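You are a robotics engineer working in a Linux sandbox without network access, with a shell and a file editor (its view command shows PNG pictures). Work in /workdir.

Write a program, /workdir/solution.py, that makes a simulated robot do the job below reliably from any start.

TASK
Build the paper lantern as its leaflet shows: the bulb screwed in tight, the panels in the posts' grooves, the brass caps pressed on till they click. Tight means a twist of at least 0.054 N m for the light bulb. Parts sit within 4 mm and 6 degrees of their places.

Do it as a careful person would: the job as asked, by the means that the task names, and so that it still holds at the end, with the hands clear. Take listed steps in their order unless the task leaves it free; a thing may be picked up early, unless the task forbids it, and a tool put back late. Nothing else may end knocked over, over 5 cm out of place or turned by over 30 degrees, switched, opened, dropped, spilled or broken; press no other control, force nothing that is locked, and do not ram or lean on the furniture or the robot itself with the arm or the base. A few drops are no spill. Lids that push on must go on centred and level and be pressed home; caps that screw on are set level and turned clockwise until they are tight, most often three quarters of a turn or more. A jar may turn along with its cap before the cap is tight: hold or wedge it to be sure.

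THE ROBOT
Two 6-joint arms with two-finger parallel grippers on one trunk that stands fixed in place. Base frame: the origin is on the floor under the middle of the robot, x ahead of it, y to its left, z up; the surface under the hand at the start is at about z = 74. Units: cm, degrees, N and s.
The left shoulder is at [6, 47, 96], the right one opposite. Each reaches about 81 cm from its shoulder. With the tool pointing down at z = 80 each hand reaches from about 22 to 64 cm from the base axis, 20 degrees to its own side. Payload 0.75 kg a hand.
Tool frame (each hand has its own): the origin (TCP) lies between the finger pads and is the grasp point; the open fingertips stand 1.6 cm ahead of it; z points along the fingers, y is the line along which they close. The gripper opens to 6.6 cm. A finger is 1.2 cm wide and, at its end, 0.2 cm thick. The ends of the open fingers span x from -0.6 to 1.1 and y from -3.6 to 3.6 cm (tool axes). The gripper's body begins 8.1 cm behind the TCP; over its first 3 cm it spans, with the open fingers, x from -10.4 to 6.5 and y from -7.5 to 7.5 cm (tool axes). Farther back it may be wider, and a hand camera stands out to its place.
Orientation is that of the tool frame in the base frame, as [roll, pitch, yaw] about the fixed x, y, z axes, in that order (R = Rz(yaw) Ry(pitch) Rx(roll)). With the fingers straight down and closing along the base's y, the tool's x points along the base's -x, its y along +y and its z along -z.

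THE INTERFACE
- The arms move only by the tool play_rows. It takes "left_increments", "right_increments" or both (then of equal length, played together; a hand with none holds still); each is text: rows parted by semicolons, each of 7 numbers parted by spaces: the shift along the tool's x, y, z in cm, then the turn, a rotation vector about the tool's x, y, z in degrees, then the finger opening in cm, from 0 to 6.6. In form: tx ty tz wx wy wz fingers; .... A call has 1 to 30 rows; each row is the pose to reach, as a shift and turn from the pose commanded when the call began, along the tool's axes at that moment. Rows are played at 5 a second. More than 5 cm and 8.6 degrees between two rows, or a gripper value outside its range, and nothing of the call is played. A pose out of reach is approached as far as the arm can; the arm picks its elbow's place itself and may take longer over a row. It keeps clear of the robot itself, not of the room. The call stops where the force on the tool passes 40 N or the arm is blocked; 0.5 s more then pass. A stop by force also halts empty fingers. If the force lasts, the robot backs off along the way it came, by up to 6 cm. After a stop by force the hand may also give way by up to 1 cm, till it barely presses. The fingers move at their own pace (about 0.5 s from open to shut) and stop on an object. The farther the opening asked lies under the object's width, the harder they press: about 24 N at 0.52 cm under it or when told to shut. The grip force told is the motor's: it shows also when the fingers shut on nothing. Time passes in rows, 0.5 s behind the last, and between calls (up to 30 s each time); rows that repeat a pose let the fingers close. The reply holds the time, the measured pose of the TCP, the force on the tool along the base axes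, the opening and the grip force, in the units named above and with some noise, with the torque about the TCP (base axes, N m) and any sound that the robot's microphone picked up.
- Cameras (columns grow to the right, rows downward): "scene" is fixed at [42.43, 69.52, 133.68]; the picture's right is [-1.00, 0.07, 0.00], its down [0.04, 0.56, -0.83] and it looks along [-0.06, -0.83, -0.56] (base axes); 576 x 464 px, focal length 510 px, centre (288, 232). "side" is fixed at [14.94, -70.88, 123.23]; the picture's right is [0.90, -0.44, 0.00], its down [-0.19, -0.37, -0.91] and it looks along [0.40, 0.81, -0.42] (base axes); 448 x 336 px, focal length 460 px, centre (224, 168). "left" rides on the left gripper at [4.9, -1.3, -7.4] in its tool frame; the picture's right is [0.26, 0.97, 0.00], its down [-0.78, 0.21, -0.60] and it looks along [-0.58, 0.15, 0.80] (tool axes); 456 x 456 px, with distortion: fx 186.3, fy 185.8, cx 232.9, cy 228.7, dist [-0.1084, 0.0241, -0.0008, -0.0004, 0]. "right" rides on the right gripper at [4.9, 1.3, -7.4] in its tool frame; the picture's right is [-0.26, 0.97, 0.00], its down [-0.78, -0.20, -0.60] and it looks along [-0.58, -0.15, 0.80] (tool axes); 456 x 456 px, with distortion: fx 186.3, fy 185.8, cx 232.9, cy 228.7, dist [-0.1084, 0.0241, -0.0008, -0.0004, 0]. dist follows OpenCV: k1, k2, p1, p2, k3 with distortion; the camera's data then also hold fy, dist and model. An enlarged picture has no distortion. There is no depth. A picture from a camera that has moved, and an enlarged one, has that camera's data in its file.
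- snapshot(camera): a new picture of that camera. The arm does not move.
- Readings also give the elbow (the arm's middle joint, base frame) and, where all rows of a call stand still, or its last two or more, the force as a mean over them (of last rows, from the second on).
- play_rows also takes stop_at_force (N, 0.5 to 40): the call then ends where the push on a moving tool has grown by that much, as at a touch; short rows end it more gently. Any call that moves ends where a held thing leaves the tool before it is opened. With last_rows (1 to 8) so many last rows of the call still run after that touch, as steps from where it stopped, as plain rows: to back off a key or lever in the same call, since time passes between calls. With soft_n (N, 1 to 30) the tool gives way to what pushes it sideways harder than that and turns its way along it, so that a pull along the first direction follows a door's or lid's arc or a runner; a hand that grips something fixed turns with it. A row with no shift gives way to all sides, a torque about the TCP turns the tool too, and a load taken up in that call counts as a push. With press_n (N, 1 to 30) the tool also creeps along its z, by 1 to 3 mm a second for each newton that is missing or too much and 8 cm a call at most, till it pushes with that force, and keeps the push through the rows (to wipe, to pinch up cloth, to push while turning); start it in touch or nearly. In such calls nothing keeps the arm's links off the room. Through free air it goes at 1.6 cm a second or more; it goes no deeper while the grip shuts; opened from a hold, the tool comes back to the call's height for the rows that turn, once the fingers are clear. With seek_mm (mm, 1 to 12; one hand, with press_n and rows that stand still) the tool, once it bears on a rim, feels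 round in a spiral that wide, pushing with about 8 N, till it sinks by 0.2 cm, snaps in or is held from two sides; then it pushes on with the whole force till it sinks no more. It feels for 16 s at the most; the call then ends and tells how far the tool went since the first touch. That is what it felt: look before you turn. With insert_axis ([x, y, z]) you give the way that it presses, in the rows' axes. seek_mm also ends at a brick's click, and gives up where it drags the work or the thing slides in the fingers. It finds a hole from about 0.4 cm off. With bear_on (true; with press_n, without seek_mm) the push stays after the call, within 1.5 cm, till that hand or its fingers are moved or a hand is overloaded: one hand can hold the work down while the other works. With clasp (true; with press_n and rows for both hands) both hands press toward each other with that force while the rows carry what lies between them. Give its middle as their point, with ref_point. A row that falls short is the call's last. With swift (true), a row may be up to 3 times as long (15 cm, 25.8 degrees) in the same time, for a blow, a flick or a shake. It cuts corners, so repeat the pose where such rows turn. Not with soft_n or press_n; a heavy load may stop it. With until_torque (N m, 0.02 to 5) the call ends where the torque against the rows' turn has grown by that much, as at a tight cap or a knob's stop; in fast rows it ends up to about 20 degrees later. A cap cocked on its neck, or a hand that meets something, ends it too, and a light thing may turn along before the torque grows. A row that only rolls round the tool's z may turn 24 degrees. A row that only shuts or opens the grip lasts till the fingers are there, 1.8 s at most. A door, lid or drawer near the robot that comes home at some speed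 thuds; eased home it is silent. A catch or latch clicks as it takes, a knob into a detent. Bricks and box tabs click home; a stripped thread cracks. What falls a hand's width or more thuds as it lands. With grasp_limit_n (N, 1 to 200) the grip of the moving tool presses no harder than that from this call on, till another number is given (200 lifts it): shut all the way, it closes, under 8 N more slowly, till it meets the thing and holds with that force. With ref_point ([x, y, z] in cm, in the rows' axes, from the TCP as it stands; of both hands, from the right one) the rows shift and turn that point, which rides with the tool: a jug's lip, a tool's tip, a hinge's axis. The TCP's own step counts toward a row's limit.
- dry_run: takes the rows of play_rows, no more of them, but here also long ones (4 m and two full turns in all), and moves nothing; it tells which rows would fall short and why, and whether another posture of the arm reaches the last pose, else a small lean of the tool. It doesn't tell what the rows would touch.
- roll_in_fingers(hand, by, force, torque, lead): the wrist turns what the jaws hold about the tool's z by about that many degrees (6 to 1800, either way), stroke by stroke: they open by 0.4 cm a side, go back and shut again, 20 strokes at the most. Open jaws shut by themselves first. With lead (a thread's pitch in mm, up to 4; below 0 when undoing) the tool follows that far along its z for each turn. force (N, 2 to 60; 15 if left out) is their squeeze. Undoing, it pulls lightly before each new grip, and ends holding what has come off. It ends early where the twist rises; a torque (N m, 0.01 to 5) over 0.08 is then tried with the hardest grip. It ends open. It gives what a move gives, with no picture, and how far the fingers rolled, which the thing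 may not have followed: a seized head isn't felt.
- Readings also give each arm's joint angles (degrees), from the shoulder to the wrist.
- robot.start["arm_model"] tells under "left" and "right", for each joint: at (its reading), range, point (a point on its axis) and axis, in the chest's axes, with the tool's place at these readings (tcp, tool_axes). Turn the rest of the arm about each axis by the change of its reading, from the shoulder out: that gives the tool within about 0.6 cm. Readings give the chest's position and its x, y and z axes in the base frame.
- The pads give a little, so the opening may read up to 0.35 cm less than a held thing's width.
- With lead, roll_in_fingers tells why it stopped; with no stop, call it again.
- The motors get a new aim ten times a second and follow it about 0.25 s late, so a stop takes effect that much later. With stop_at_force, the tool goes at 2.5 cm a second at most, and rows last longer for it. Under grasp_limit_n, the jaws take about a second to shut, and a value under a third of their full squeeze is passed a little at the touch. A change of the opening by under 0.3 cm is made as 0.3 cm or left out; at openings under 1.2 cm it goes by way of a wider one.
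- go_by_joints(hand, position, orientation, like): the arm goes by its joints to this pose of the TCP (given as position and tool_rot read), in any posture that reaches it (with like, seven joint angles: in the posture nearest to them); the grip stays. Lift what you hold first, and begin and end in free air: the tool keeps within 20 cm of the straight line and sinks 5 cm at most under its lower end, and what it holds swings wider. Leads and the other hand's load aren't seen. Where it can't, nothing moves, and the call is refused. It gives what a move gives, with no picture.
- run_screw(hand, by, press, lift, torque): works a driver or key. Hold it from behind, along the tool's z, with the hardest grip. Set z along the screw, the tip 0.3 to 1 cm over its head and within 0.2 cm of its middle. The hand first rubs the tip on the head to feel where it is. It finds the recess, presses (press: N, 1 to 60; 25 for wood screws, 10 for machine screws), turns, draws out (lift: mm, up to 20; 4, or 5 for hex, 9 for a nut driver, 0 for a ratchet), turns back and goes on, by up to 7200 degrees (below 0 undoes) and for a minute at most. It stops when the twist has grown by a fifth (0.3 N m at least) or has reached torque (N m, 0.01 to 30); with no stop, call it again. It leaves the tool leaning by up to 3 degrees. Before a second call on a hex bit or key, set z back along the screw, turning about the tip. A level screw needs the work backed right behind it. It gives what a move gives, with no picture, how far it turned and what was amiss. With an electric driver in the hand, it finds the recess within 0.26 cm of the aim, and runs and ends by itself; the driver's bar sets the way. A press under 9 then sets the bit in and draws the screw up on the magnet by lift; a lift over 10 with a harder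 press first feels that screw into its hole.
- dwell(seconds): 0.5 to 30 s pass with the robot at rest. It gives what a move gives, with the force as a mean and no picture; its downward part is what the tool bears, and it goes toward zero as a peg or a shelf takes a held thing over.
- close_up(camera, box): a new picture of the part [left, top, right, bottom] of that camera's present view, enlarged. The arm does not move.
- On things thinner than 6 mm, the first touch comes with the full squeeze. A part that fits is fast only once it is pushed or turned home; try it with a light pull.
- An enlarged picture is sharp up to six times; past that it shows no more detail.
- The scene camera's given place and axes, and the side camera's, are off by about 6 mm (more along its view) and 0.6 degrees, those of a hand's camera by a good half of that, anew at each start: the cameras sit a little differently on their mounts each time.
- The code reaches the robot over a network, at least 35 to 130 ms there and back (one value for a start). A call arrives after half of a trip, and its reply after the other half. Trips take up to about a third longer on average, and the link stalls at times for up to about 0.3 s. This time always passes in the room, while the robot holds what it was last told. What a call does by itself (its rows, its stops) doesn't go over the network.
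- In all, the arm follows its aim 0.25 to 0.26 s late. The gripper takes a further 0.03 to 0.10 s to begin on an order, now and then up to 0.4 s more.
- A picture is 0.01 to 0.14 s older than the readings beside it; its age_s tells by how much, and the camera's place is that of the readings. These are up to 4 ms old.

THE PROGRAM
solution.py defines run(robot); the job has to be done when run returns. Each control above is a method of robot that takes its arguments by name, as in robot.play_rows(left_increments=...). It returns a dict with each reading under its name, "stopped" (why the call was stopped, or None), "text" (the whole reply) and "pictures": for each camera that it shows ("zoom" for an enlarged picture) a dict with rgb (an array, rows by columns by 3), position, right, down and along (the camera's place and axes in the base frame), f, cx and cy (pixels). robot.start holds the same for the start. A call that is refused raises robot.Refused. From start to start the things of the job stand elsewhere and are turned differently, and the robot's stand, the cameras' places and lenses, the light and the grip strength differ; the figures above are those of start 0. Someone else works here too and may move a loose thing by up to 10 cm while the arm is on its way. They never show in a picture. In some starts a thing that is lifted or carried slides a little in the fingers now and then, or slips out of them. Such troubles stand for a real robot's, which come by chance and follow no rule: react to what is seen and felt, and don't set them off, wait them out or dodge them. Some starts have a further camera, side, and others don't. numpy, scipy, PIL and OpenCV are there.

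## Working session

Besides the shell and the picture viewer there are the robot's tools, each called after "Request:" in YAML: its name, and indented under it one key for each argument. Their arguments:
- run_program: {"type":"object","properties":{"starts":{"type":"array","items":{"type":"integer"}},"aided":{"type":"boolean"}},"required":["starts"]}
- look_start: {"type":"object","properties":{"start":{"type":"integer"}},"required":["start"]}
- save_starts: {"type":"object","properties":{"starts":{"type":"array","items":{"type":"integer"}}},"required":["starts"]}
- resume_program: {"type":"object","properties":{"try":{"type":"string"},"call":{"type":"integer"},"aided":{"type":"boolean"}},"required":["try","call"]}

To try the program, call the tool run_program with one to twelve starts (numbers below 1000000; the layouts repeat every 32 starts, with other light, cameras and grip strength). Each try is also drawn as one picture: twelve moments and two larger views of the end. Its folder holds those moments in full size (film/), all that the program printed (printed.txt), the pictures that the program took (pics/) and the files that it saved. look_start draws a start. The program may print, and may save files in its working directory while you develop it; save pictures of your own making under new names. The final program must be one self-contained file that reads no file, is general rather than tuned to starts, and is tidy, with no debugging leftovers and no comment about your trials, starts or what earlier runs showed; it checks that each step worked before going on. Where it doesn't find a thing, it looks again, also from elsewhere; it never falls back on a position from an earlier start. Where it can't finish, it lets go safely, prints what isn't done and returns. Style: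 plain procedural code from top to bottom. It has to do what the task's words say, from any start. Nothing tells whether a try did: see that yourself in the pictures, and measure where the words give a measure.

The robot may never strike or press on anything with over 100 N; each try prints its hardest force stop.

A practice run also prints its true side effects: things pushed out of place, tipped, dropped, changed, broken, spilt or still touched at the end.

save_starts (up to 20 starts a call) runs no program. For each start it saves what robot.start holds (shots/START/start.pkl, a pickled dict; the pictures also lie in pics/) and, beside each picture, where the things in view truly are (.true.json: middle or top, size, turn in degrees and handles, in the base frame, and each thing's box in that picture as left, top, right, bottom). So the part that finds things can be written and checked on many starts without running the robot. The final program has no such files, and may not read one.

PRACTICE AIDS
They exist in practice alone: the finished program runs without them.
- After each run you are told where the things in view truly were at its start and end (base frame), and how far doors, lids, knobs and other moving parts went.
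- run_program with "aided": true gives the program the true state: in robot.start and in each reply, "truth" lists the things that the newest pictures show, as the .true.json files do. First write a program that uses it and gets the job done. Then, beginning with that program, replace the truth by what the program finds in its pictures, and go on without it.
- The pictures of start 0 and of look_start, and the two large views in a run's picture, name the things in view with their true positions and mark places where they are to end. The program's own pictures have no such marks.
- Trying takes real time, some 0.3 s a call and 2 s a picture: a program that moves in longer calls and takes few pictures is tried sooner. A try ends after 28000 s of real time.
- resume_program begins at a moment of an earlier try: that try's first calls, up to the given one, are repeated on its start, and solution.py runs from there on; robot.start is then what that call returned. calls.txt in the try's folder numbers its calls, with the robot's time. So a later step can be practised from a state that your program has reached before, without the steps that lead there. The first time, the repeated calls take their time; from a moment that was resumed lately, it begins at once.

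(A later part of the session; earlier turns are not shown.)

```bash
cd /workdir && ls && ./lg 023 | cut -c1-260 | head -200
```

```text
__pycache__
build.py
dev
devutil.py
lg
mockall
mont.py
pics
runs
shots
solution.py
src
start0
sub.py
vw
== /workdir/runs/023_start0/log.txt
[4 6s] ===== find 
[6 6s]   -> examine scene camera racks [36.  16.5] True [36.13 16.06 74.  ] yaw -0.1 tilt 0.0
[7 6s]    see 7 scene base q0.21 n716 s12 REJECTED [0.73 1.16 0.1 ] [-0.3  0.1  4.6]
[7 6s]   -> examine scene camera base [50.   0.5] True [49.89  0.82 73.99] yaw 3.6 tilt 0.1
[7 6s] ===== calibrate left
[20 49s]    see 20 left base q0.18 n388 s5 REJECTED [ 0.18  0.21 -0.13] [0.3 0.1 0.1]
[22 56s]    see 22 left base q0.09 n457 s4 REJECTED [-0.12  0.07 -0.28] [ 0.3  0.1 -0.1]
[24 62s]    see 24 left base q0.10 n520 s3 REJECTED [ 0.09 -0.09  0.21] [ 0.  -0.2 -0.1]
[26 68s]    see 26 left base q0.05 n542 s1 REJECTED [-0.06  0.08 -0.14] [0.1 0.1 0. ]
[26 68s]   -> calibrate left [-0.27 -0.52  0.53  1.52 -0.57  0.9 ] sd [0.68 0.3  0.24 0.1  0.15 0.36]
[27 74s] ===== calibrate right
[29 78s]    see 29 right base q0.27 n386 s7 REJECTED [3.78 0.22 2.14] [ 1.6 -2.2 -0.2]
[31 82s]    see 31 right base q0.20 n386 s8 REJECTED [4.52 1.49 4.29] [ 1.8 -5.2  0.4]
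[33 86s]    see 33 right base q0.23 n369 s11 REJECTED [3.97 0.93 2.75] [ 0.1 -3.6  0.5]
[35 94s]    see 35 right base q0.22 n399 s4 REJECTED [0.53 2.97 2.2 ] [ 3.8 -1.4 -0.6]
[37 101s]    see 37 right base q0.23 n270 s6 REJECTED [-1.2   3.94  0.04] [4.  2.7 3.6]
[39 104s]    see 39 right base q0.24 n334 s7 REJECTED [-0.75  3.03  1.96] [ 0.9 -0.   2.3]
[41 110s]    see 41 right base q0.23 n374 s13 REJECTED [4.33 2.88 3.16] [ 3.2 -3.3 -0.2]
[43 114s]    see 43 right base q0.23 n333 s4 REJECTED [-0.03  1.52  3.44] [ 2.6 -0.4 -0.1]
[43 114s]   -> calibrate right [0. 0. 0. 0. 0. 0.] sd [1.2 1.  0.8 3.5 1.5 1.5]
[44 118s] ===== read_grooves
[46 123s]   -> note_grooves post 1 [ 0.32 -1.  ]
[46 123s]   -> note_grooves post 2 [0.55 0.94]
[46 123s]   -> note_grooves post 3 read yaw 88
[46 123s]   -> note_grooves post 4 [-0.62 -1.  ]
[48 128s]   -> note_grooves post 1 read yaw -89
[48 128s]   -> note_grooves post 2 read yaw 1
[48 128s]   -> note_grooves post 4 read yaw -179
[50 134s] ===== find 
[52 134s]    see 52 scene bulb q0.24 n144 s4 REJECTED [-0.07  0.65 -0.42] [-0.   2.   0.4]
[52 134s]    see 52 scene bulb q0.20 n127 s6 REJECTED [-0.07  0.73 -0.26] [ 0.4  3.6 -0.1]
[52 134s]    see 52 scene bulb q0.28 n125 s4 REJECTED [-0.12 -0.78 -0.72] [-7.9  0.4  1.5]
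[52 134s]    see 52 scene bulb q0.16 n144 s4 REJECTED [0.05 1.13 0.26] [ 5.5 -0.2 -0.9]
[52 134s]    see 52 scene bulb q0.11 n127 s1 REJECTED [ 0.03 -0.1   0.11] [-6.2 -0.3  1.1]
[52 134s]    see 52 scene bulb q0.20 n121 s1 REJECTED [0.03 0.07 0.1 ] [-4.8  0.9  0.8]
[52 134s]    see 52 scene bulb q0.19 n87 s2 REJECTED [ 0.05 -0.34  0.14] [ 2.7 -1.8 -0.5]
[52 134s]   -> examine scene camera bulb [ 68.08 -25.83] False 
[53 134s]    see 53 scene bulb q0.26 n81 s3 REJECTED [0.01 0.9  0.03] [11.6 -1.2 -2.4]
[53 134s]    see 53 scene bulb q0.25 n127 s8 REJECTED [-0.02  1.78 -0.05] [18.6 -1.4 -3. ]
[53 134s]    see 53 scene bulb q0.25 n96 s2 REJECTED [ 0.12 -0.55  0.49] [-4.  -0.2  1.1]
[53 134s]    see 53 scene bulb q0.34 n66 s5 REJECTED [-0.18 -0.57 -0.93] [-3.1  0.   0.5]
[53 134s]    see 53 scene bulb q0.34 n65 s6 REJECTED [-0.08  1.04 -0.52] [ 2.1  1.5 -0.4]
[53 134s]    see 53 scene bulb q0.17 n81 s3 REJECTED [-0.1   0.37 -0.58] [ 3.3  2.  -0.6]
[53 134s]    see 53 scene bulb q0.24 n133 s3 REJECTED [-0.02 -1.07 -0.11] [-12.2  -0.5   2.4]
[53 134s]   -> examine scene camera bulb [57.63  1.19] False 
[54 134s]    see 54 scene frame q0.11 n948 s3 REJECTED [ 0.11 -0.32 -0.  ] [ -0.   -0.  -11.3]
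[54 134s]    see 54 scene frame q0.08 n861 s0 REJECTED [-0.03 -0.05 -0.01] [-0.  -0.   1.6]
[54 134s]   -> examine scene camera frame [ 54.6 -17.3] True [ 54.45 -17.65  73.99] yaw 92.0 tilt 0.1
[55 134s]    see 55 scene cap 1 q0.38 n83 s1 REJECTED [ 0.   -0.01 -0.33] [-0.3 -0.9  0.1]
[55 134s]    see 55 scene cap 1 q0.28 n85 s4 REJECTED [ 0.02  0.77 -0.4 ] [ 1.1 -1.5  0.1]
[55 134s]    see 55 scene cap 1 q0.31 n88 s2 REJECTED [-0.    0.41 -0.15] [7.5 1.  0.1]
[55 134s]    see 55 scene cap 1 q0.34 n59 s3 REJECTED [0.   0.58 0.48] [ 6.8  0.9 -0.1]
[55 134s]    see 55 scene cap 1 q0.32 n65 s4 REJECTED [ 0.02 -0.88  0.16] [-2.2  0.7 -0. ]
[55 134s]   -> examine scene camera cap 1 [29.61 -8.75] True [28.74 -9.52 74.85] yaw 34.0 tilt 90.7
[56 134s]    see 56 scene cap 2 q0.28 n91 s1 REJECTED [0.   0.43 0.02] [-1.   1.2  0. ]
[56 134s]    see 56 scene cap 2 q0.30 n93 s4 REJECTED [ 0.01 -0.46 -0.69] [-0.9  1.2  0. ]
[56 134s]    see 56 scene cap 2 q0.38 n70 s9 REJECTED [-0.   -0.04  1.19] [ 8.1 -2.1 -0. ]
[56 134s]    see 56 scene cap 2 q0.29 n92 s3 REJECTED [ 0.01 -0.48 -0.64] [ 0.8  0.2 -0.2]
[56 134s]    see 56 scene cap 2 q0.31 n62 s4 REJECTED [0.01 0.62 0.54] [ 7.8 -1.  -0.1]
[56 134s]   -> examine scene camera cap 2 [62.62 -6.82] True [63.71 -6.53 74.85] yaw -162.8 tilt 90.1
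[57 134s]    see 57 scene cap 3 q0.33 n116 s4 REJECTED [-0.01  0.68 -0.48] [8.2 0.4 0.2]
[57 134s]    see 57 scene cap 3 q0.29 n119 s1 REJECTED [ 0.   -0.2  -0.31] [-0.1 -0.1 -0. ]
[57 134s]    see 57 scene cap 3 q0.32 n90 s1 REJECTED [ 0.01 -0.02 -0.29] [0.2 1.6 0. ]
[57 134s]    see 57 scene cap 3 q0.30 n89 s1 REJECTED [-0.   -0.04  0.14] [ 4.6 -0.4 -0. ]
[57 134s]    see 57 scene cap 3 q0.29 n125 s2 REJECTED [-0.01  0.63  0.01] [ 3.9 -1.6 -0.2]
[57 134s]   -> examine scene camera cap 3 [42.67 22.72] True [41.84 22.26 74.85] yaw 17.6 tilt 93.6
[58 134s]    see 58 scene cap 4 q0.17 n45 s3 REJECTED [ 0.55 -0.57  0.01] [0.1 0.1 0.7]
[58 134s]    see 58 scene cap 4 q0.35 n43 s2 REJECTED [ 0.01 -0.23  0.5 ] [-6.7  0.4 -0.1]
[58 134s]    see 58 scene cap 4 q0.33 n69 s3 REJECTED [0.   0.67 0.01] [12.2 -0.1  0. ]
[58 134s]    see 58 scene cap 4 q0.27 n56 s4 REJECTED [ 0.01 -0.17  0.68] [ 6.7  1.6 -0. ]
[58 134s]    see 58 scene cap 4 q0.38 n60 s2 REJECTED [ 0.   -0.06  0.02] [-9.  -2.   0.1]
[58 134s]    see 58 scene cap 4 q0.29 n42 s3 REJECTED [0.01 0.31 0.7 ] [3.9 0.4 0. ]
[58 134s]    see 58 scene cap 4 q0.34 n32 s7 REJECTED [ 0.02 -0.17 -1.15] [-4.  -0.1  0.1]
[58 134s]   -> examine scene camera cap 4 [32.13  1.74] False 
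[59 134s]    see 59 scene cap 4 q0.36 n47 s3 REJECTED [-0.   -0.68 -0.37] [-0.5  0.2  0. ]
[59 134s]    see 59 scene cap 4 q0.19 n69 s7 REJECTED [ 0.01 -1.21 -0.1 ] [-2.5 -0.3  0. ]
[59 134s]    see 59 scene cap 4 q0.21 n74 s3 REJECTED [-0.02 -0.21  0.49] [ 8.3 -0.6 -0. ]
[59 134s]    see 59 scene cap 4 q0.23 n62 s4 REJECTED [-0.   -0.41  0.02] [-15.8  -1.1  -0. ]
[59 134s]    see 59 scene cap 4 q0.20 n61 s1 REJECTED [0.01 0.39 0.07] [ 2.8  0.9 -0. ]
[59 134s]    see 59 scene cap 4 q0.21 n82 s0 REJECTED [ 0.    0.08 -0.05] [-1.6  0.8  0. ]
[59 134s]    see 59 scene cap 4 q0.20 n51 s1 REJECTED [ 0.01 -0.35  0.29] [-2.6 -0.   0. ]
[59 134s]   -> examine scene camera cap 4 [ 25.57 -29.25] False 
[61 134s]    see 61 side bulb q0.20 n178 s2 REJECTED [-0.57 -0.46  0.31] [-7.2 -0.8  1.6]
[61 134s]    see 61 side bulb q0.09 n119 s2 REJECTED [ 0.64 -0.11 -0.71] [0.2 0.7 0.3]
[61 134s]    see 61 side bulb q0.16 n163 s2 REJECTED [-0.93  0.54  0.22] [ 6.4  1.3 -0.7]
[61 134s]    see 61 side bulb q0.20 n174 s2 REJECTED [-0.25  0.37  0.39] [-1.4  0.5  0.2]
[61 134s]    see 61 side bulb q0.28 n141 s1 REJECTED [-0.38  0.71 -0.12] [ 5.4 -0.1 -1.1]
[61 134s]    see 61 side bulb q0.18 n161 s6 REJECTED [-1.16  1.28  0.26] [13.1 -2.  -2.6]
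[61 134s]    see 61 side bulb q0.27 n104 s3 REJECTED [ 0.27 -0.69  0.56] [-4.1  0.6  0.3]
[61 134s]   -> examine side camera bulb [ 67.58 -27.83] False 
[62 134s]    see 62 side bulb q0.11 n112 s2 REJECTED [-0.05  0.16 -0.38] [ 1.9 -2.  -0.4]
[62 134s]    see 62 side bulb q0.33 n87 s2 REJECTED [ 0.07  0.22 -0.24] [ 8.8  1.4 -1.4]
[62 134s]    see 62 side bulb q0.23 n156 s1 REJECTED [-0.49 -0.22  0.04] [-6.7 -0.5  1. ]
[62 134s]    see 62 side bulb q0.24 n128 s6 REJECTED [-2.04  0.96  0.48] [10.2 -1.5 -1.7]
[62 134s]    see 62 side bulb q0.22 n139 s11 REJECTED [-2.11 -1.22  0.6 ] [-20.5  -1.7   4.3]
[62 134s]    see 62 side bulb q0.17 n69 s1 REJECTED [-0.35  0.22 -0.11] [ 3.  -0.7 -0.7]
[62 134s]    see 62 side bulb q0.25 n71 s2 REJECTED [-0.49  0.07 -0.55] [ 2.6 -0.5 -0.6]
[62 134s]   -> examine side camera bulb [ 69.11 -10.83] False 
[63 134s]    see 63 side cap 4 q0.37 n61 s3 REJECTED [-0.12 -0.14  0.04] [11.6  0.1  0.1]
[63 134s]    see 63 side cap 4 q0.21 n39 s4 REJECTED [ 1.2  -0.52  0.23] [ 4.1 -0.1 -0.3]
[63 134s]    see 63 side cap 4 q0.34 n44 s2 REJECTED [ 1.16  0.4  -0.05] [2.7 2.  0.1]
[63 134s]    see 63 side cap 4 q0.40 n89 s7 REJECTED [0.16 0.64 0.01] [17.8  2.6  0. ]
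[63 134s]    see 63 side cap 4 q0.41 n70 s8 REJECTED [ 0.12 -0.1   1.15] [ 1.1 -2.   0. ]
[63 134s]   -> examine side camera cap 4 [32.63  1.24] False 
[64 134s]    see 64 side cap 4 q0.20 n111 s7 REJECTED [-2.46  0.43  0.04] [3.7 0.8 0.4]
[64 134s]    see 64 side cap 4 q0.28 n75 s3 REJECTED [-1.72 -0.15 -0.27] [-0.7  0.1  0.6]
[64 134s]    see 64 side cap 4 q0.29 n101 s0 REJECTED [0.05 0.14 0.16] [-0.9 -0.3 -0.4]
[64 134s]    see 64 side cap 4 q0.41 n82 s3 REJECTED [-1.14 -0.42 -0.37] [-0.6  1.2 -0.2]
[64 134s]    see 64 side cap 4 q0.23 n101 s5 REJECTED [-1.83  0.28  0.35] [ 2.3  1.7 -0.4]
[64 134s]    see 64 side cap 4 q0.24 n83 s2 REJECTED [-0.01  0.45 -0.1 ] [-3.9 -0.4 -0.2]
[64 134s]    see 64 side cap 4 q0.21 n76 s0 REJECTED [-0.36 -0.01 -0.07] [ 0.7  0.9 -0.1]
[64 134s]   -> examine side camera cap 4 [24.62 -6.74] False 
[67 144s]    see 67 left bulb q0.27 n29 s5 REJECTED [-0.2  -0.19  0.41] [ 7.4 -0.8 -1.2]
[67 144s]    see 67 left bulb q0.34 n41 s7 REJECTED [ 0.24 -0.03  1.13] [-1.4 -0.   0.2]
[67 144s]    see 67 left bulb q0.17 n45 s2 REJECTED [-0.26 -0.38 -0.26] [-0.8 -0.6  0. ]
[67 144s]    see 67 left bulb q0.16 n55 s4 REJECTED [-0.26 -1.03 -0.32] [-8.7  0.4  1.4]
[67 144s]   -> examine left camera bulb [ 67.6  -17.33] False 
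[68 144s]    see 68 left bulb q0.31 n100 s3 REJECTED [-0.06 -0.14  0.34] [-7.1  1.6  1.1]
[68 144s]    see 68 left bulb q0.41 n121 s19 REJECTED [-0.85 -0.25 -1.25] [1.  1.9 0. ]
[68 144s]    see 68 left bulb q0.32 n124 s7 REJECTED [0.19 0.12 1.07] [-4.7  1.   0.8]
[68 144s]    see 68 left bulb q0.21 n131 s5 REJECTED [-0.05 -0.44 -0.67] [-5.1  2.8  0.9]
[68 144s]    see 68 left bulb q0.19 n123 s4 REJECTED [-0.23  0.83 -0.61] [ 6.2 -1.  -0.8]
[68 144s]    see 68 left bulb q0.12 n155 s2 REJECTED [0.05 0.71 0.07] [10.7 -0.9 -2. ]
[68 144s]    see 68 left bulb q0.23 n117 s7 REJECTED [-0.01  0.03  1.01] [ 3.2 -1.6 -0.3]
[68 144s]   -> examine left camera bulb [63.15  8.18] False 
[69 144s]    see 69 left cap 4 q0.34 n31 s1 REJECTED [ 0.02  0.42 -0.09] [ 7.6  0.4 -0. ]
[69 144s]    see 69 left cap 4 q0.38 n34 s3 REJECTED [-0.07 -0.07 -0.2 ] [ 2.7 -2.9 -0. ]
[69 144s]    see 69 left cap 4 q0.32 n37 s2 REJECTED [-0.24  0.01 -0.07] [-2.8  0.6  0. ]
[69 144s]    see 69 left cap 4 q0.15 n39 s5 REJECTED [ 0.02 -0.03 -0.5 ] [-13.5   0.6  -0. ]
[69 144s]   -> examine left camera cap 4 [64.62 -6.32] False 
[72 150s]    see 72 left bulb q0.41 n63 s8 REJECTED [ 0.   -0.48 -1.06] [ 0.3  1.1 -0. ]
[72 150s]    see 72 left bulb q0.18 n93 s1 REJECTED [0.05 0.29 0.32] [-2.1 -0.2  0.4]
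[72 150s]    see 72 left bulb q0.22 n92 s4 REJECTED [ 0.09  0.1  -0.04] [ 5.6  3.4 -1.2]
[72 150s]    see 72 left bulb q0.41 n64 s7 REJECTED [-0.    0.32 -1.06] [ 6.1  0.6 -0.7]
[72 150s]    see 72 left bulb q0.19 n108 s5 REJECTED [-0.   -0.75 -0.76] [-7.2  2.   1.2]
[72 150s]    see 72 left bulb q0.14 n127 s1 REJECTED [-0.1  -0.46  0.13] [-2.5 -0.3  0.3]
[72 150s]    see 72 left bulb q0.24 n111 s7 REJECTED [-0.36 -0.82 -0.84] [-10.3   0.9   2.4]
[72 150s]   -> examine left camera bulb [61.14  6.69] False 
[73 150s]   -> examine left camera bulb [29.19 30.75] False 
[74 150s]    see 74 left cap 4 q0.34 n65 s2 REJECTED [ 0.03  0.51 -0.14] [ 3.1  2.2 -0. ]
[74 150s]    see 74 left cap 4 q0.38 n69 s3 REJECTED [-0.05 -0.57  0.27] [-9.9  0.1  0.1]
[74 150s]    see 74 left cap 4 q0.41 n81 s2 REJECTED [0.09 0.1  0.08] [ 1.  -2.4 -1.2]
[74 150s]    see 74 left cap 4 q0.28 n93 s3 REJECTED [-0.02 -0.69 -0.23] [-2.   1.4  0. ]
[74 150s]   -> examine left camera cap 4 [32.63  1.74] True [31.53  1.66 74.85] yaw -7.6 tilt 88.7
[77 154s]    see 77 right bulb q0.36 n128 s6 REJECTED [-0.86  0.69 -0.22] [11.1 -2.  -1.7]
[77 154s]    see 77 right bulb q0.38 n148 s5 REJECTED [-0.2   0.68 -0.38] [ 5.8 -3.5 -1.4]
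[77 154s]    see 77 right bulb q0.33 n143 s6 REJECTED [-0.89 -0.88  0.49] [-5.6 -0.9  1.2]
[77 154s]    see 77 right bulb q0.26 n133 s2 REJECTED [ 0.4   0.52 -0.4 ] [ 0.6 -0.3  0.2]
[77 154s]    see 77 right bulb q0.29 n116 s3 REJECTED [0.59 0.25 0.45] [-0.2 -0.7 -0.5]
[77 154s]    see 77 right bulb q0.25 n175 s8 REJECTED [-1.42 -0.82  0.23] [-10.1   0.9   0.9]
[77 154s]    see 77 right bulb q0.20 n201 s2 REJECTED [-0.57  0.63  0.3 ] [ 5.7  0.2 -1.3]
[77 154s]   -> examine right camera bulb [57.65  9.69] False 
[78 154s]   -> examine right camera bulb [ 68.61 -12.33] False 
[81 162s]    see 81 left bulb q0.28 n110 s4 REJECTED [0.17 0.83 0.36] [12.4  0.8 -2.2]
[81 162s]    see 81 left bulb q0.30 n103 s1 REJECTED [ 0.06 -0.27  0.26] [-5.3  0.9  0.7]
[81 162s]    see 81 left bulb q0.32 n80 s5 REJECTED [-0.24  0.22 -0.78] [ 2.  -2.  -0.6]
[81 162s]    see 81 left bulb q0.32 n93 s10 REJECTED [ 0.1   0.17 -0.87] [ 1.9  4.7 -0.5]
[81 162s]    see 81 left bulb q0.20 n138 s4 REJECTED [-0.14 -0.7  -0.66] [-2.3  1.1  0.4]
[81 162s]   -> examine left camera bulb [58.63  2.19] True [52.87  4.47 74.8 ] yaw -4.5 tilt 78.8
[81 162s] COMPARE layout 0 base 0.2/-0 bulb 29.7/103<<< frame 0.2/-0 post1 0.2/1 post2 0.2/1 post3 0.2/-2 post4 0.3/-89<<< panel1 0.3/-0 panel2 0.3/-0 panel3 0.3/-0 panel4 0.3/-0 cap1 0.1/-2 cap2 0.2/0 cap3 0.3/-3 cap4 0.3/-1
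[81 162s] CHECKPOINT surveyed
[81 162s] END real 223s cpu 35s
== /workdir/runs/023_start1/log.txt
[4 7s] ===== find 
[6 7s]    see 6 scene post 1 q0.38 n66 s2 REJECTED [-0.53  0.19  0.06] [-0.  -0.6 -1.4]
[6 7s]    see 6 scene panel 1 q0.40 n259 s4 REJECTED [0.15 0.27 0.8 ] [-3.1 -0.2 -1.9]
[6 7s]    see 6 scene panel 2 q0.37 n218 s3 REJECTED [-0.23 -0.13 -2.06] [ 2.5  0.6 -0.5]
[6 7s]    see 6 scene panel 3 q0.38 n258 s4 REJECTED [ 0.43 -0.48 -0.4 ] [-0.8  0.7  0.7]
[6 7s]    see 6 scene panel 4 q0.36 n253 s18 REJECTED [1.03 1.24 3.17] [-5.  -0.6  2. ]
[6 7s]   -> examine scene camera racks [ 33.5 -11.5] False 
[7 7s]    see 7 scene base q0.17 n652 s12 REJECTED [-1.17 -0.69  0.53] [ 0.7 -0.4 -4.4]
[7 7s]   -> examine scene camera base [ 53.5 -16.5] True [ 53.48 -17.86  74.  ] yaw 3.2 tilt 0.0
[9 7s]   -> examine side camera racks [35.  -5.5] True [35.43 -5.01 74.  ] yaw -0.3 tilt 0.0
[9 7s] ===== calibrate left
[26 58s]   -> calibrate left [ 0.25 -0.16 -0.12 -0.58  1.24  0.31] sd [0.58 0.28 0.19 0.09 0.11 0.35]
[27 61s] ===== calibrate right
[43 110s]   -> calibrate right [ 0.19  0.07  0.29 -0.26  0.67  0.54] sd [0.57 0.16 0.12 0.07 0.08 0.35]
[44 115s] ===== read_grooves
[46 122s]   -> note_grooves post 1 read yaw -90
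[46 122s]   -> note_grooves post 2 [1.   0.64]
[46 122s]   -> note_grooves post 3 [-0.55  0.92]
[46 122s]   -> note_grooves post 4 read yaw -93
[48 126s]   -> note_grooves post 2 read yaw -4
[48 126s]   -> note_grooves post 3 read yaw 91
[50 135s] ===== find 
[52 135s]    see 52 scene bulb q0.30 n175 s3 REJECTED [-0.07  0.25 -0.55] [ 3.8  2.4 -0.4]
[52 135s]    see 52 scene bulb q0.21 n178 s1 REJECTED [ 0.   -0.17  0.03] [-4.9  0.6  0.8]
[52 135s]    see 52 scene bulb q0.33 n138 s11 REJECTED [0.06 1.72 0.25] [16.3 -3.9 -3.1]
[52 135s]    see 52 scene bulb q0.25 n143 s5 REJECTED [0.15 0.66 0.62] [-1.7 -0.4  0.6]
[52 135s]    see 52 scene bulb q0.18 n184 s1 REJECTED [ 0.01 -0.23  0.01] [ 1.9  1.1 -0.3]
[52 135s]    see 52 scene bulb q0.20 n168 s4 REJECTED [-0.07  0.8  -0.41] [-0.4 -0.7  0.1]
[52 135s]   -> examine scene camera bulb [ 32.04 -36.38] True [ 32.53 -33.44  74.81] yaw -108.2 tilt 79.3
[53 135s]    see 53 scene frame q0.09 n1096 s3 REJECTED [-0.41 -0.57 -0.01] [-0.   0.  -7.9]
[53 135s]    see 53 scene frame q0.06 n947 s0 REJECTED [-0.05 -0.14 -0.02] [-0.  -0.  -0.2]
[53 135s]    see 53 scene frame q0.06 n948 s1 REJECTED [-0.5   0.15 -0.01] [-0.  -0.  -1.3]
[53 135s]   -> examine scene camera frame [ 54.54 -35.96] True [ 54.9  -36.87  74.  ] yaw 68.1 tilt 0.1
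[54 135s]    see 54 scene cap 1 q0.29 n90 s1 REJECTED [-0.    0.41  0.1 ] [ 6.4 -0.5  0. ]
[54 135s]    see 54 scene cap 1 q0.32 n89 s5 REJECTED [ 0.02  0.25 -0.61] [-0.7  3.2 -0.1]
[54 135s]    see 54 scene cap 1 q0.34 n60 s3 REJECTED [ 0.01 -0.16 -0.14] [10.7  0.8 -0.1]
```

```bash
cd /workdir && wc -l src/* dev/*.py && cat lg vw mockall build.py
```

```text
   175 src/a_geometry.py
   149 src/b_shapes.py
   231 src/c_edges.py
   180 src/d_estimate.py
   245 src/e_motion.py
   199 src/f_looking.py
   278 src/g_finding.py
   169 src/h_grips.py
   193 src/i_handling.py
   280 src/j_steps.py
   121 src/k_site.py
   123 src/l_job.py
   148 dev/a_geometry_old.py
     8 dev/aims.py
   225 dev/c_edges_old.py
     4 dev/calls.py
    50 dev/dims.py
    53 dev/e1.py
    23 dev/e10.py
    37 dev/e2.py
    22 dev/e3.py
    20 dev/e4.py
     6 dev/e5.py
    18 dev/e6.py
    10 dev/e7.py
    36 dev/e8.py
    10 dev/e9.py
   110 dev/harness.py
    75 dev/kin0.py
    22 dev/lag.py
     5 dev/lib.py
    48 dev/mock.py
     9 dev/s_survey.py
    64 dev/shapes0.py
    10 dev/t1.py
    13 dev/t2.py
    14 dev/t3.py
    32 dev/t4.py
    46 dev/t5.py
    16 dev/t6.py
    19 dev/t7.py
    17 dev/t_detect.py
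    14 dev/t_plan.py
    54 dev/tools.py
    27 dev/v0.py
  3608 total
#!/bin/bash
# lg RUN [see] : the log of a run, without the ordinary sightings
for f in /workdir/runs/$1*/log.txt; do echo "== $f"; if [ -n "$2" ]; then cat $f; else awk '!/   see /||/REJECTED|WIDER/' $f; fi | sed 's/np.float64//g' | cut -c1-230; done
#!/usr/bin/env python3
# mv RUN cols size n n n ... : montage of logged views -> /tmp/m.png
import sys,glob,numpy as np,cv2
from PIL import Image
run,cols,size=sys.argv[1],int(sys.argv[2]),int(sys.argv[3]);ims=[]
for n in sys.argv[4:]:
    raw=n.endswith('r');n=int(n.rstrip('r'))
    if raw:
        import pickle;im=pickle.load(open(glob.glob(f'/workdir/runs/{run}*/views/{n:04d}.pkl')[0],'rb'))[1]['rgb']
    else: im=np.array(Image.open(glob.glob(f'/workdir/runs/{run}*/views/{n:04d}.jpg')[0]))
    s=size/max(im.shape[:2]);im=cv2.resize(im,None,fx=s,fy=s,interpolation=cv2.INTER_AREA if s<1 else cv2.INTER_CUBIC);cv2.putText(im,str(n),(3,14),0,.5,(255,255,0),1);ims.append(im)
h=max(i.shape[0] for i in ims);w=max(i.shape[1] for i in ims);W=np.zeros((h*((len(ims)+cols-1)//cols),w*cols,3),np.uint8)
for k,i in enumerate(ims): W[k//cols*h:k//cols*h+i.shape[0],k%cols*w:k%cols*w+i.shape[1]]=i
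Image.fromarray(W).save('/tmp/m.png')
#!/bin/bash
# mockall a b c ... : runs the mock on two cores
cd /workdir; printf '%s\n' "$@" | V=1 OMP_NUM_THREADS=1 xargs -P2 -n1 python3 dev/mock.py 2>&1 | sed -E 's/(!! Trouble: [^.]*\. )\1+/\1x /g' | sort -n
"""build.py            -> final solution.py
build.py dev/x.py ..  -> development build with the harness and these scripts appended"""
import sys,glob
text=''.join(open(f).read() for f in sorted(glob.glob('/workdir/src/*.py')))
if len(sys.argv)>1:
    text+='\n'+''.join(open(f).read()+'\n' for f in ['/workdir/dev/tools.py','/workdir/dev/harness.py']+sys.argv[1:])
compile(text,'solution.py','exec');open('/workdir/solution.py','w').write(text);print(len(text.splitlines()),'lines')
```

```bash
cd /workdir && cat src/a_geometry.py src/b_shapes.py
```

```text
"""Builds the paper lantern: bulb, posts, panels, top frame, caps.

Lengths are in cm and angles in radians unless a name says otherwise. Poses are 4 x 4 matrices, or
stacks of them; a twist is a shift followed by a rotation vector. All that is known about the arms,
the cameras and the parts is kept in one dict, the cell.
"""
import itertools

import cv2
import numpy as np
from scipy.sparse.csgraph import dijkstra
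from scipy.spatial import cKDTree
from scipy.spatial.transform import Rotation

DEG = np.pi / 180
TABLE = 74.0
HANDS = ("left", "right")
OTHER = {"left": "right", "right": "left"}
X, Y, Z = np.eye(3)


def insist(condition, trouble):
    """A step that cannot go on says why; it is then begun again from how things are."""
    if not condition:
        raise RuntimeError(trouble)


# ---------------------------------------------------------------- poses

def shift(x, y, z):
    pose = np.zeros(np.broadcast(x, y, z).shape + (4, 4)) + np.eye(4)
    pose[..., 0, 3], pose[..., 1, 3], pose[..., 2, 3] = x, y, z
    return pose


def turn_about(axis, angle):
    pose = np.zeros(np.shape(angle) + (4, 4)) + np.eye(4)
    a, b = (axis + 1) % 3, (axis + 2) % 3
    pose[..., a, a] = pose[..., b, b] = np.cos(angle)
    pose[..., b, a], pose[..., a, b] = np.sin(angle), -np.sin(angle)
    return pose


def turn_x(angle):
    return turn_about(0, angle)


def turn_y(angle):
    return turn_about(1, angle)


def turn_z(angle):
    return turn_about(2, angle)


def inverse(pose):
    result = np.zeros_like(pose)
    result[..., :3, :3] = np.swapaxes(pose[..., :3, :3], -1, -2)
    result[..., :3, 3:] = -result[..., :3, :3] @ pose[..., :3, 3:]
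    result[..., 3, 3] = 1
    return result


def apply(pose, points):
    """The points, given in the axes of a pose, in those of its parent; a stack of poses takes rows of points."""
    points = np.asarray(points, float)
    origin = pose[..., None, :3, 3] if pose.ndim > 2 and points.ndim > 1 else pose[..., :3, 3]
    return points @ np.swapaxes(pose[..., :3, :3], -1, -2) + origin


def from_twist(twist):
    pose = np.eye(4)
    pose[:3, :3] = cv2.Rodrigues(np.array(twist[3:], float))[0]
    pose[:3, 3] = twist[:3]
    return pose


def to_twist(pose):
    rot = pose[:3, :3]
    axis = np.array([rot[2, 1] - rot[1, 2], rot[0, 2] - rot[2, 0], rot[1, 0] - rot[0, 1]]) / 2
    sine, cosine = np.linalg.norm(axis), (np.trace(rot) - 1) / 2
    if sine < 1e-3 and cosine < 0:
        return np.r_[pose[:3, 3], cv2.Rodrigues(rot)[0].ravel()]
    return np.r_[pose[:3, 3], axis * np.arctan2(sine, cosine) / max(sine, 1e-12)]


def adjoint(pose):
    """Carries a twist from the pose's own axes to its parent's."""
    x, y, z = pose[:3, 3]
    result = np.zeros((6, 6))
    result[:3, :3] = result[3:, 3:] = pose[:3, :3]
    result[:3, 3:] = np.array([[0, -z, y], [z, 0, -x], [-y, x, 0]]) @ pose[:3, :3]
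    return result


def unit(vectors):
    return vectors / np.maximum(np.linalg.norm(vectors, axis=-1, keepdims=True), 1e-12)


def wrap(angle, period=2 * np.pi):
    return (angle + period / 2) % period - period / 2


def heading(vector):
    return np.arctan2(vector[..., 1], vector[..., 0])


def combinations(*values):
    """One flat array for each list of values; together they hold every combination."""
    return [grid.ravel() for grid in np.meshgrid(*values, indexing="ij")]


def flat_pose(x, y, yaw, z=TABLE):
    return shift(x, y, z) @ turn_z(yaw)


def tool_turn(azimuth, lean):
    """Fingers down, their tips leaning toward the azimuth. A lean over zero has the hand camera on the low side."""
    return turn_z(azimuth) @ turn_y(np.pi - lean)


def between(start, end, parts):
    """Poses on the straight way from one pose to another."""
    twist = to_twist(inverse(start) @ end)
    return np.array([start @ from_twist(twist * part) for part in parts])


# ---------------------------------------------------------------- the arms' joints

SHOULDER = {"left": shift(6, 47, 96), "right": shift(6, -47, 96)}
JOINT_SIGN = {"left": np.array([-1, 1, 1, -1, 1, -1]), "right": np.ones(6)}
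JOINT_RANGE = DEG * np.array([[-150, -80, 23, -150, 11, -172], [150, 70.5, 168, 150, 124, 172]])
ELBOW, FOREARM, HAND_LENGTH = np.array([5.955, 0, 30.0]), 30.0, 19.975


def link_poses(shoulder, q):
    """The frames of the six joints, then that of the tool."""
    waist = shoulder @ turn_z(q[..., 0])
    upper = waist @ turn_y(q[..., 1])
    elbow = upper @ shift(*ELBOW) @ turn_y(q[..., 2])
    fore = elbow @ shift(0, 0, FOREARM) @ turn_z(q[..., 3])
    wrist = fore @ turn_y(q[..., 4])
    roll = wrist @ turn_z(q[..., 5])
    return waist, upper, elbow, fore, wrist, roll, roll @ shift(0, 0, HAND_LENGTH)


def forward(shoulder, q):
    return link_poses(shoulder, q)[6]


def joint_twists(links):
    """Columns: the twist of each joint in the base frame."""
    axes = np.array([link[:3, k] for link, k in zip(links, (2, 1, 1, 2, 1, 2))])
    points = np.array([link[:3, 3] for link in links[:6]])
    return np.c_[np.cross(points, axes), axes].T


def posture(shoulder, pose):
    """The joint angles for a tool pose, elbow up and wrist bent forward. Out of reach, the arm is straight."""
    pose = inverse(shoulder) @ pose
    wrist = pose[..., :3, 3] - HAND_LENGTH * pose[..., :3, 2]
    upper, crook = np.linalg.norm(ELBOW), np.arctan2(ELBOW[0], ELBOW[2])
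    cosine = np.clip(((wrist ** 2).sum(-1) - upper ** 2 - FOREARM ** 2) / (2 * upper * FOREARM), -1, 1)
    bend = np.arccos(cosine)
    waist = heading(wrist)
    pitch = (np.arctan2(np.hypot(wrist[..., 0], wrist[..., 1]), wrist[..., 2])
             - np.arctan2(FOREARM * np.sin(bend), upper + FOREARM * cosine))
    rot = turn_y(-pitch - bend) @ turn_z(-waist) @ pose
    return np.stack([waist, pitch - crook, bend + crook, np.arctan2(rot[..., 1, 2], rot[..., 0, 2]),
                     np.arccos(np.clip(rot[..., 2, 2], -1, 1)), np.arctan2(rot[..., 2, 1], -rot[..., 2, 0])], -1)


def joint_room(q):
    """How far the joint that is nearest to the end of its range is from that end."""
    return np.minimum(q - JOINT_RANGE[0], JOINT_RANGE[1] - q).min(-1)


# ---------------------------------------------------------------- the shapes of the parts
# A shape has lines (two ends and the normals of the two faces that meet there), perhaps the profile
# of a turned body, and boxes (low and high corner) that it fills. Each part stands on its z = 0.

CORNERS = np.array([(1, 1), (-1, 1), (-1, -1), (1, -1)])
PITCH = 5.44
BASE_TOP, HOLE_FLOOR, SOCKET_TOP = 2.8, 0.8, 4.78
POST_SHOULDER, POST_TIP = 15.48, 17.6
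PANEL_HALF, PANEL_HEIGHT = 4.9, 13.4
PLATE, HANDLE_LOW, HANDLE_TOP = 1.0, 3.22, 4.63
POST_TOP = HOLE_FLOOR + POST_SHOULDER


def outline(points, normal):
    points = np.array(points, float)
    return [(start, end, normal, normal) for start, end in zip(points, np.roll(points, -1, 0))]


def circle(x, y, z, radius, normal=Z):
    angles = np.arange(20) * np.pi / 10
    return outline([(x + 1.008 * radius * np.cos(a), y + 1.008 * radius * np.sin(a), z) for a in angles], normal)


def prism(points, low, high):
    """The edges of an upright prism whose cross-section runs anticlockwise."""
    points = np.c_[points, np.zeros(len(points))]
    ends = np.roll(points, -1, 0)
    normals = unit(np.cross(ends - points, Z))
    lines = []
    for start, end, normal, before in zip(points, ends, normals, np.roll(normals, 1, 0)):
        lines.append((start + high * Z, end + high * Z, normal, Z))
        lines.append((start + low * Z, end + low * Z, normal, -Z))
        if np.cross(before, normal)[2] > 0:
            lines.append((start + low * Z, start + high * Z, before, normal))
    return lines


def block(x, y, low, high):
    return (-x, -y, low), (x, y, high)


def make_shape(lines, solid, profile=None, more_boxes=()):
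    return {"lines": np.array(lines, float).reshape(-1, 4, 3), "solid": np.array(solid, float).reshape(-1, 2, 3),
            "profile": None if profile is None else np.array(profile, float),
            "boxes": np.array(list(solid) + list(more_boxes), float).reshape(-1, 2, 3)}


def base_shape():
    lines = prism(7.0 * CORNERS, 0.035, 2.71) + circle(0, 0, SOCKET_TOP, 0.935)
    for corner in CORNERS:
        lines += outline(np.c_[PITCH * corner + 0.84 * CORNERS, [BASE_TOP] * 4], Z)
    socket = [(1.59, BASE_TOP), (1.59, SOCKET_TOP - 0.05), (0.9, SOCKET_TOP - 0.05)]
    return make_shape(lines, [block(7, 7, 0, BASE_TOP - 0.03)], socket, [block(1.5, 1.5, BASE_TOP, SOCKET_TOP)])


def post_shape(grooved=True):
    """The grooves face the post's own +x and +y."""
    half = [(0.8, -0.8)] + grooved * [(0.8, -0.303), (0.4, -0.303), (0.4, 0.303), (0.8, 0.303)]
    section = half + [(0.8, 0.8)] + [(y, x) for x, y in half[::-1]] + [(-0.8, -0.8)]
    pin = [(0.355, POST_SHOULDER), (0.355, 17.1), (0.164, POST_TIP), (0, POST_TIP)]
    return make_shape(prism(section, 0, POST_SHOULDER), [block(0.8, 0.8, 0, POST_SHOULDER)], pin,
                      [block(0.33, 0.33, POST_SHOULDER, POST_TIP)])


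def panel_shape():
    """The panel's own x runs along its width."""
    lines = prism(CORNERS * (PANEL_HALF, 0.25), 0, PANEL_HEIGHT)
    window = np.array([(4.23 * a, 0, PANEL_HEIGHT / 2 + 6.02 * b) for a, b in CORNERS])
    for start, end in zip(window, np.roll(window, -1, 0)):
        inward = unit(np.cross(end - start, Y))
        lines.append((start, end, inward, inward))
    lines += outline(window + 0.25 * Y, Y) + outline(window - 0.25 * Y, -Y)
    return make_shape(lines, [], None, [block(PANEL_HALF, 0.25, 0, PANEL_HEIGHT)])


def frame_shape():
    """The handle runs along the frame's own x."""
    lines = prism(6.7 * CORNERS, 0, PLATE) + prism(4.125 * CORNERS[::-1], 0, PLATE)
    lines += prism(CORNERS * (5.74, 0.61), HANDLE_LOW, HANDLE_TOP)
    boxes = [block(5.74, 0.61, HANDLE_LOW, HANDLE_TOP)]
    for a, b in CORNERS:
        lines += circle(PITCH * a, PITCH * b, PLATE, 0.425) + circle(PITCH * a, PITCH * b, 0, 0.425, -Z)
    for low, high in ((4.125, 6.7), (-6.7, -4.125)):
        boxes += [((low, -6.7, 0), (high, 6.7, PLATE)), ((-6.7, low, 0), (6.7, high, PLATE)),
                  ((0.9 * (low + high) / 2 - 0.6, -0.5, PLATE), (0.9 * (low + high) / 2 + 0.6, 0.5, HANDLE_LOW))]
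    return make_shape(lines, boxes)


def cap_shape():
    profile = [(0, 0), (0.76, 0), (0.85, 0.09), (0.85, 1.19), (0.6, 1.39), (0.85, 1.85), (0.62, 2.34), (0.05, 2.71),
               (0, 2.71)]
    return make_shape(circle(0, 0, 0, 0.49, -Z), [], profile, [block(0.8, 0.8, 0, 2.6)])


def bulb_shape():
    profile = [(0, 0), (0.3, 0.07), (0.62, 0.3), (0.78, 0.55), (0.78, 1.76), (1.14, 1.76), (1.29, 2.3), (1.47, 3.63),
               (1.74, 4.87), (1.74, 5.84), (1.25, 6.9), (0.45, 7.33), (0, 7.38)]
    return make_shape([], [], profile, [block(0.75, 0.75, 0, 1.76), block(1.35, 1.35, 1.76, 3.6),
                                        block(1.65, 1.65, 3.6, 7.2)])


SHAPES = {"base": base_shape(), "post": post_shape(), "panel": panel_shape(), "frame": frame_shape(),
          "cap": cap_shape(), "bulb": bulb_shape(),
          "racks": make_shape([], [block(2.05, 10.6, 0, 2.2), ((9.9, -1, 0), (26.1, 10, 0.4)),
                                   ((10.8, 0.5, 0.4), (25.2, 8.5, 2.5))])}
PLAIN_POST = post_shape(False)
GROOVE_LIPS = make_shape([((0.8, y, 2.5), (0.8, y, POST_SHOULDER), X, X) for y in (-0.303, 0.303)], [])


def kind_of(name):
    return name.rstrip("0123456789 ")


def shape_of(name):
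    return SHAPES[kind_of(name)]


# ---------------------------------------------------------------- the shape of an arm

FINGER_TIP = 1.55
HAND_BODY = np.array([((-2.5, -7.5, -11.2), (3.2, 7.5, -8.1)), ((-3, -3, -18), (3.5, 3, -11.2)),
                      ((-10.8, -2.6, -15), (-2.5, 2.6, -9))])
CAMERA_STALK = np.array([((3.2, 0.1, -10), (6.3, 2.5, -6.3))])
ARM_LINKS = {1: [((-2.5, -3.5, 0), (2.5, 3.5, 30)), ((-2.5, -3.5, 27), (9, 3.5, 33))],
             2: [((-2.6, -3.3, 0), (2.6, 3.3, 30))], 4: [((-2.8, -3, -2.5), (2.8, 3, 4))]}


def mirrored(boxes):
    return np.sort(boxes * (1, -1, 1), axis=1)


def finger_bodies(tool, opening, slices=(0, 0.5, 1.2, 2.4, 4.2, 9.7)):
    """Both fingers as steps: they widen and thicken from the tip back."""
    finger = np.array([((-0.3 - 0.31 * taper, 0, FINGER_TIP - back),
                        (0.9 + 0.34 * taper, 0.2 + 0.33 * taper, FINGER_TIP - front))
                       for front, back, taper in zip(slices, slices[1:], np.minimum(slices[1:], 6.6))])
    return [(tool @ shift(0, opening / 2, 0), finger), (tool @ shift(0, -opening / 2, 0), mirrored(finger))]


def body_boxes(hand):
    return np.concatenate([HAND_BODY, CAMERA_STALK if hand == "right" else mirrored(CAMERA_STALK)])


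def arm_bodies(hand, links, opening):
    """The arm as bodies: each a pose with the boxes that it carries."""
    return ([(links[k], np.array(boxes, float)) for k, boxes in ARM_LINKS.items()]
            + [(links[6], body_boxes(hand))] + finger_bodies(links[6], opening))
```

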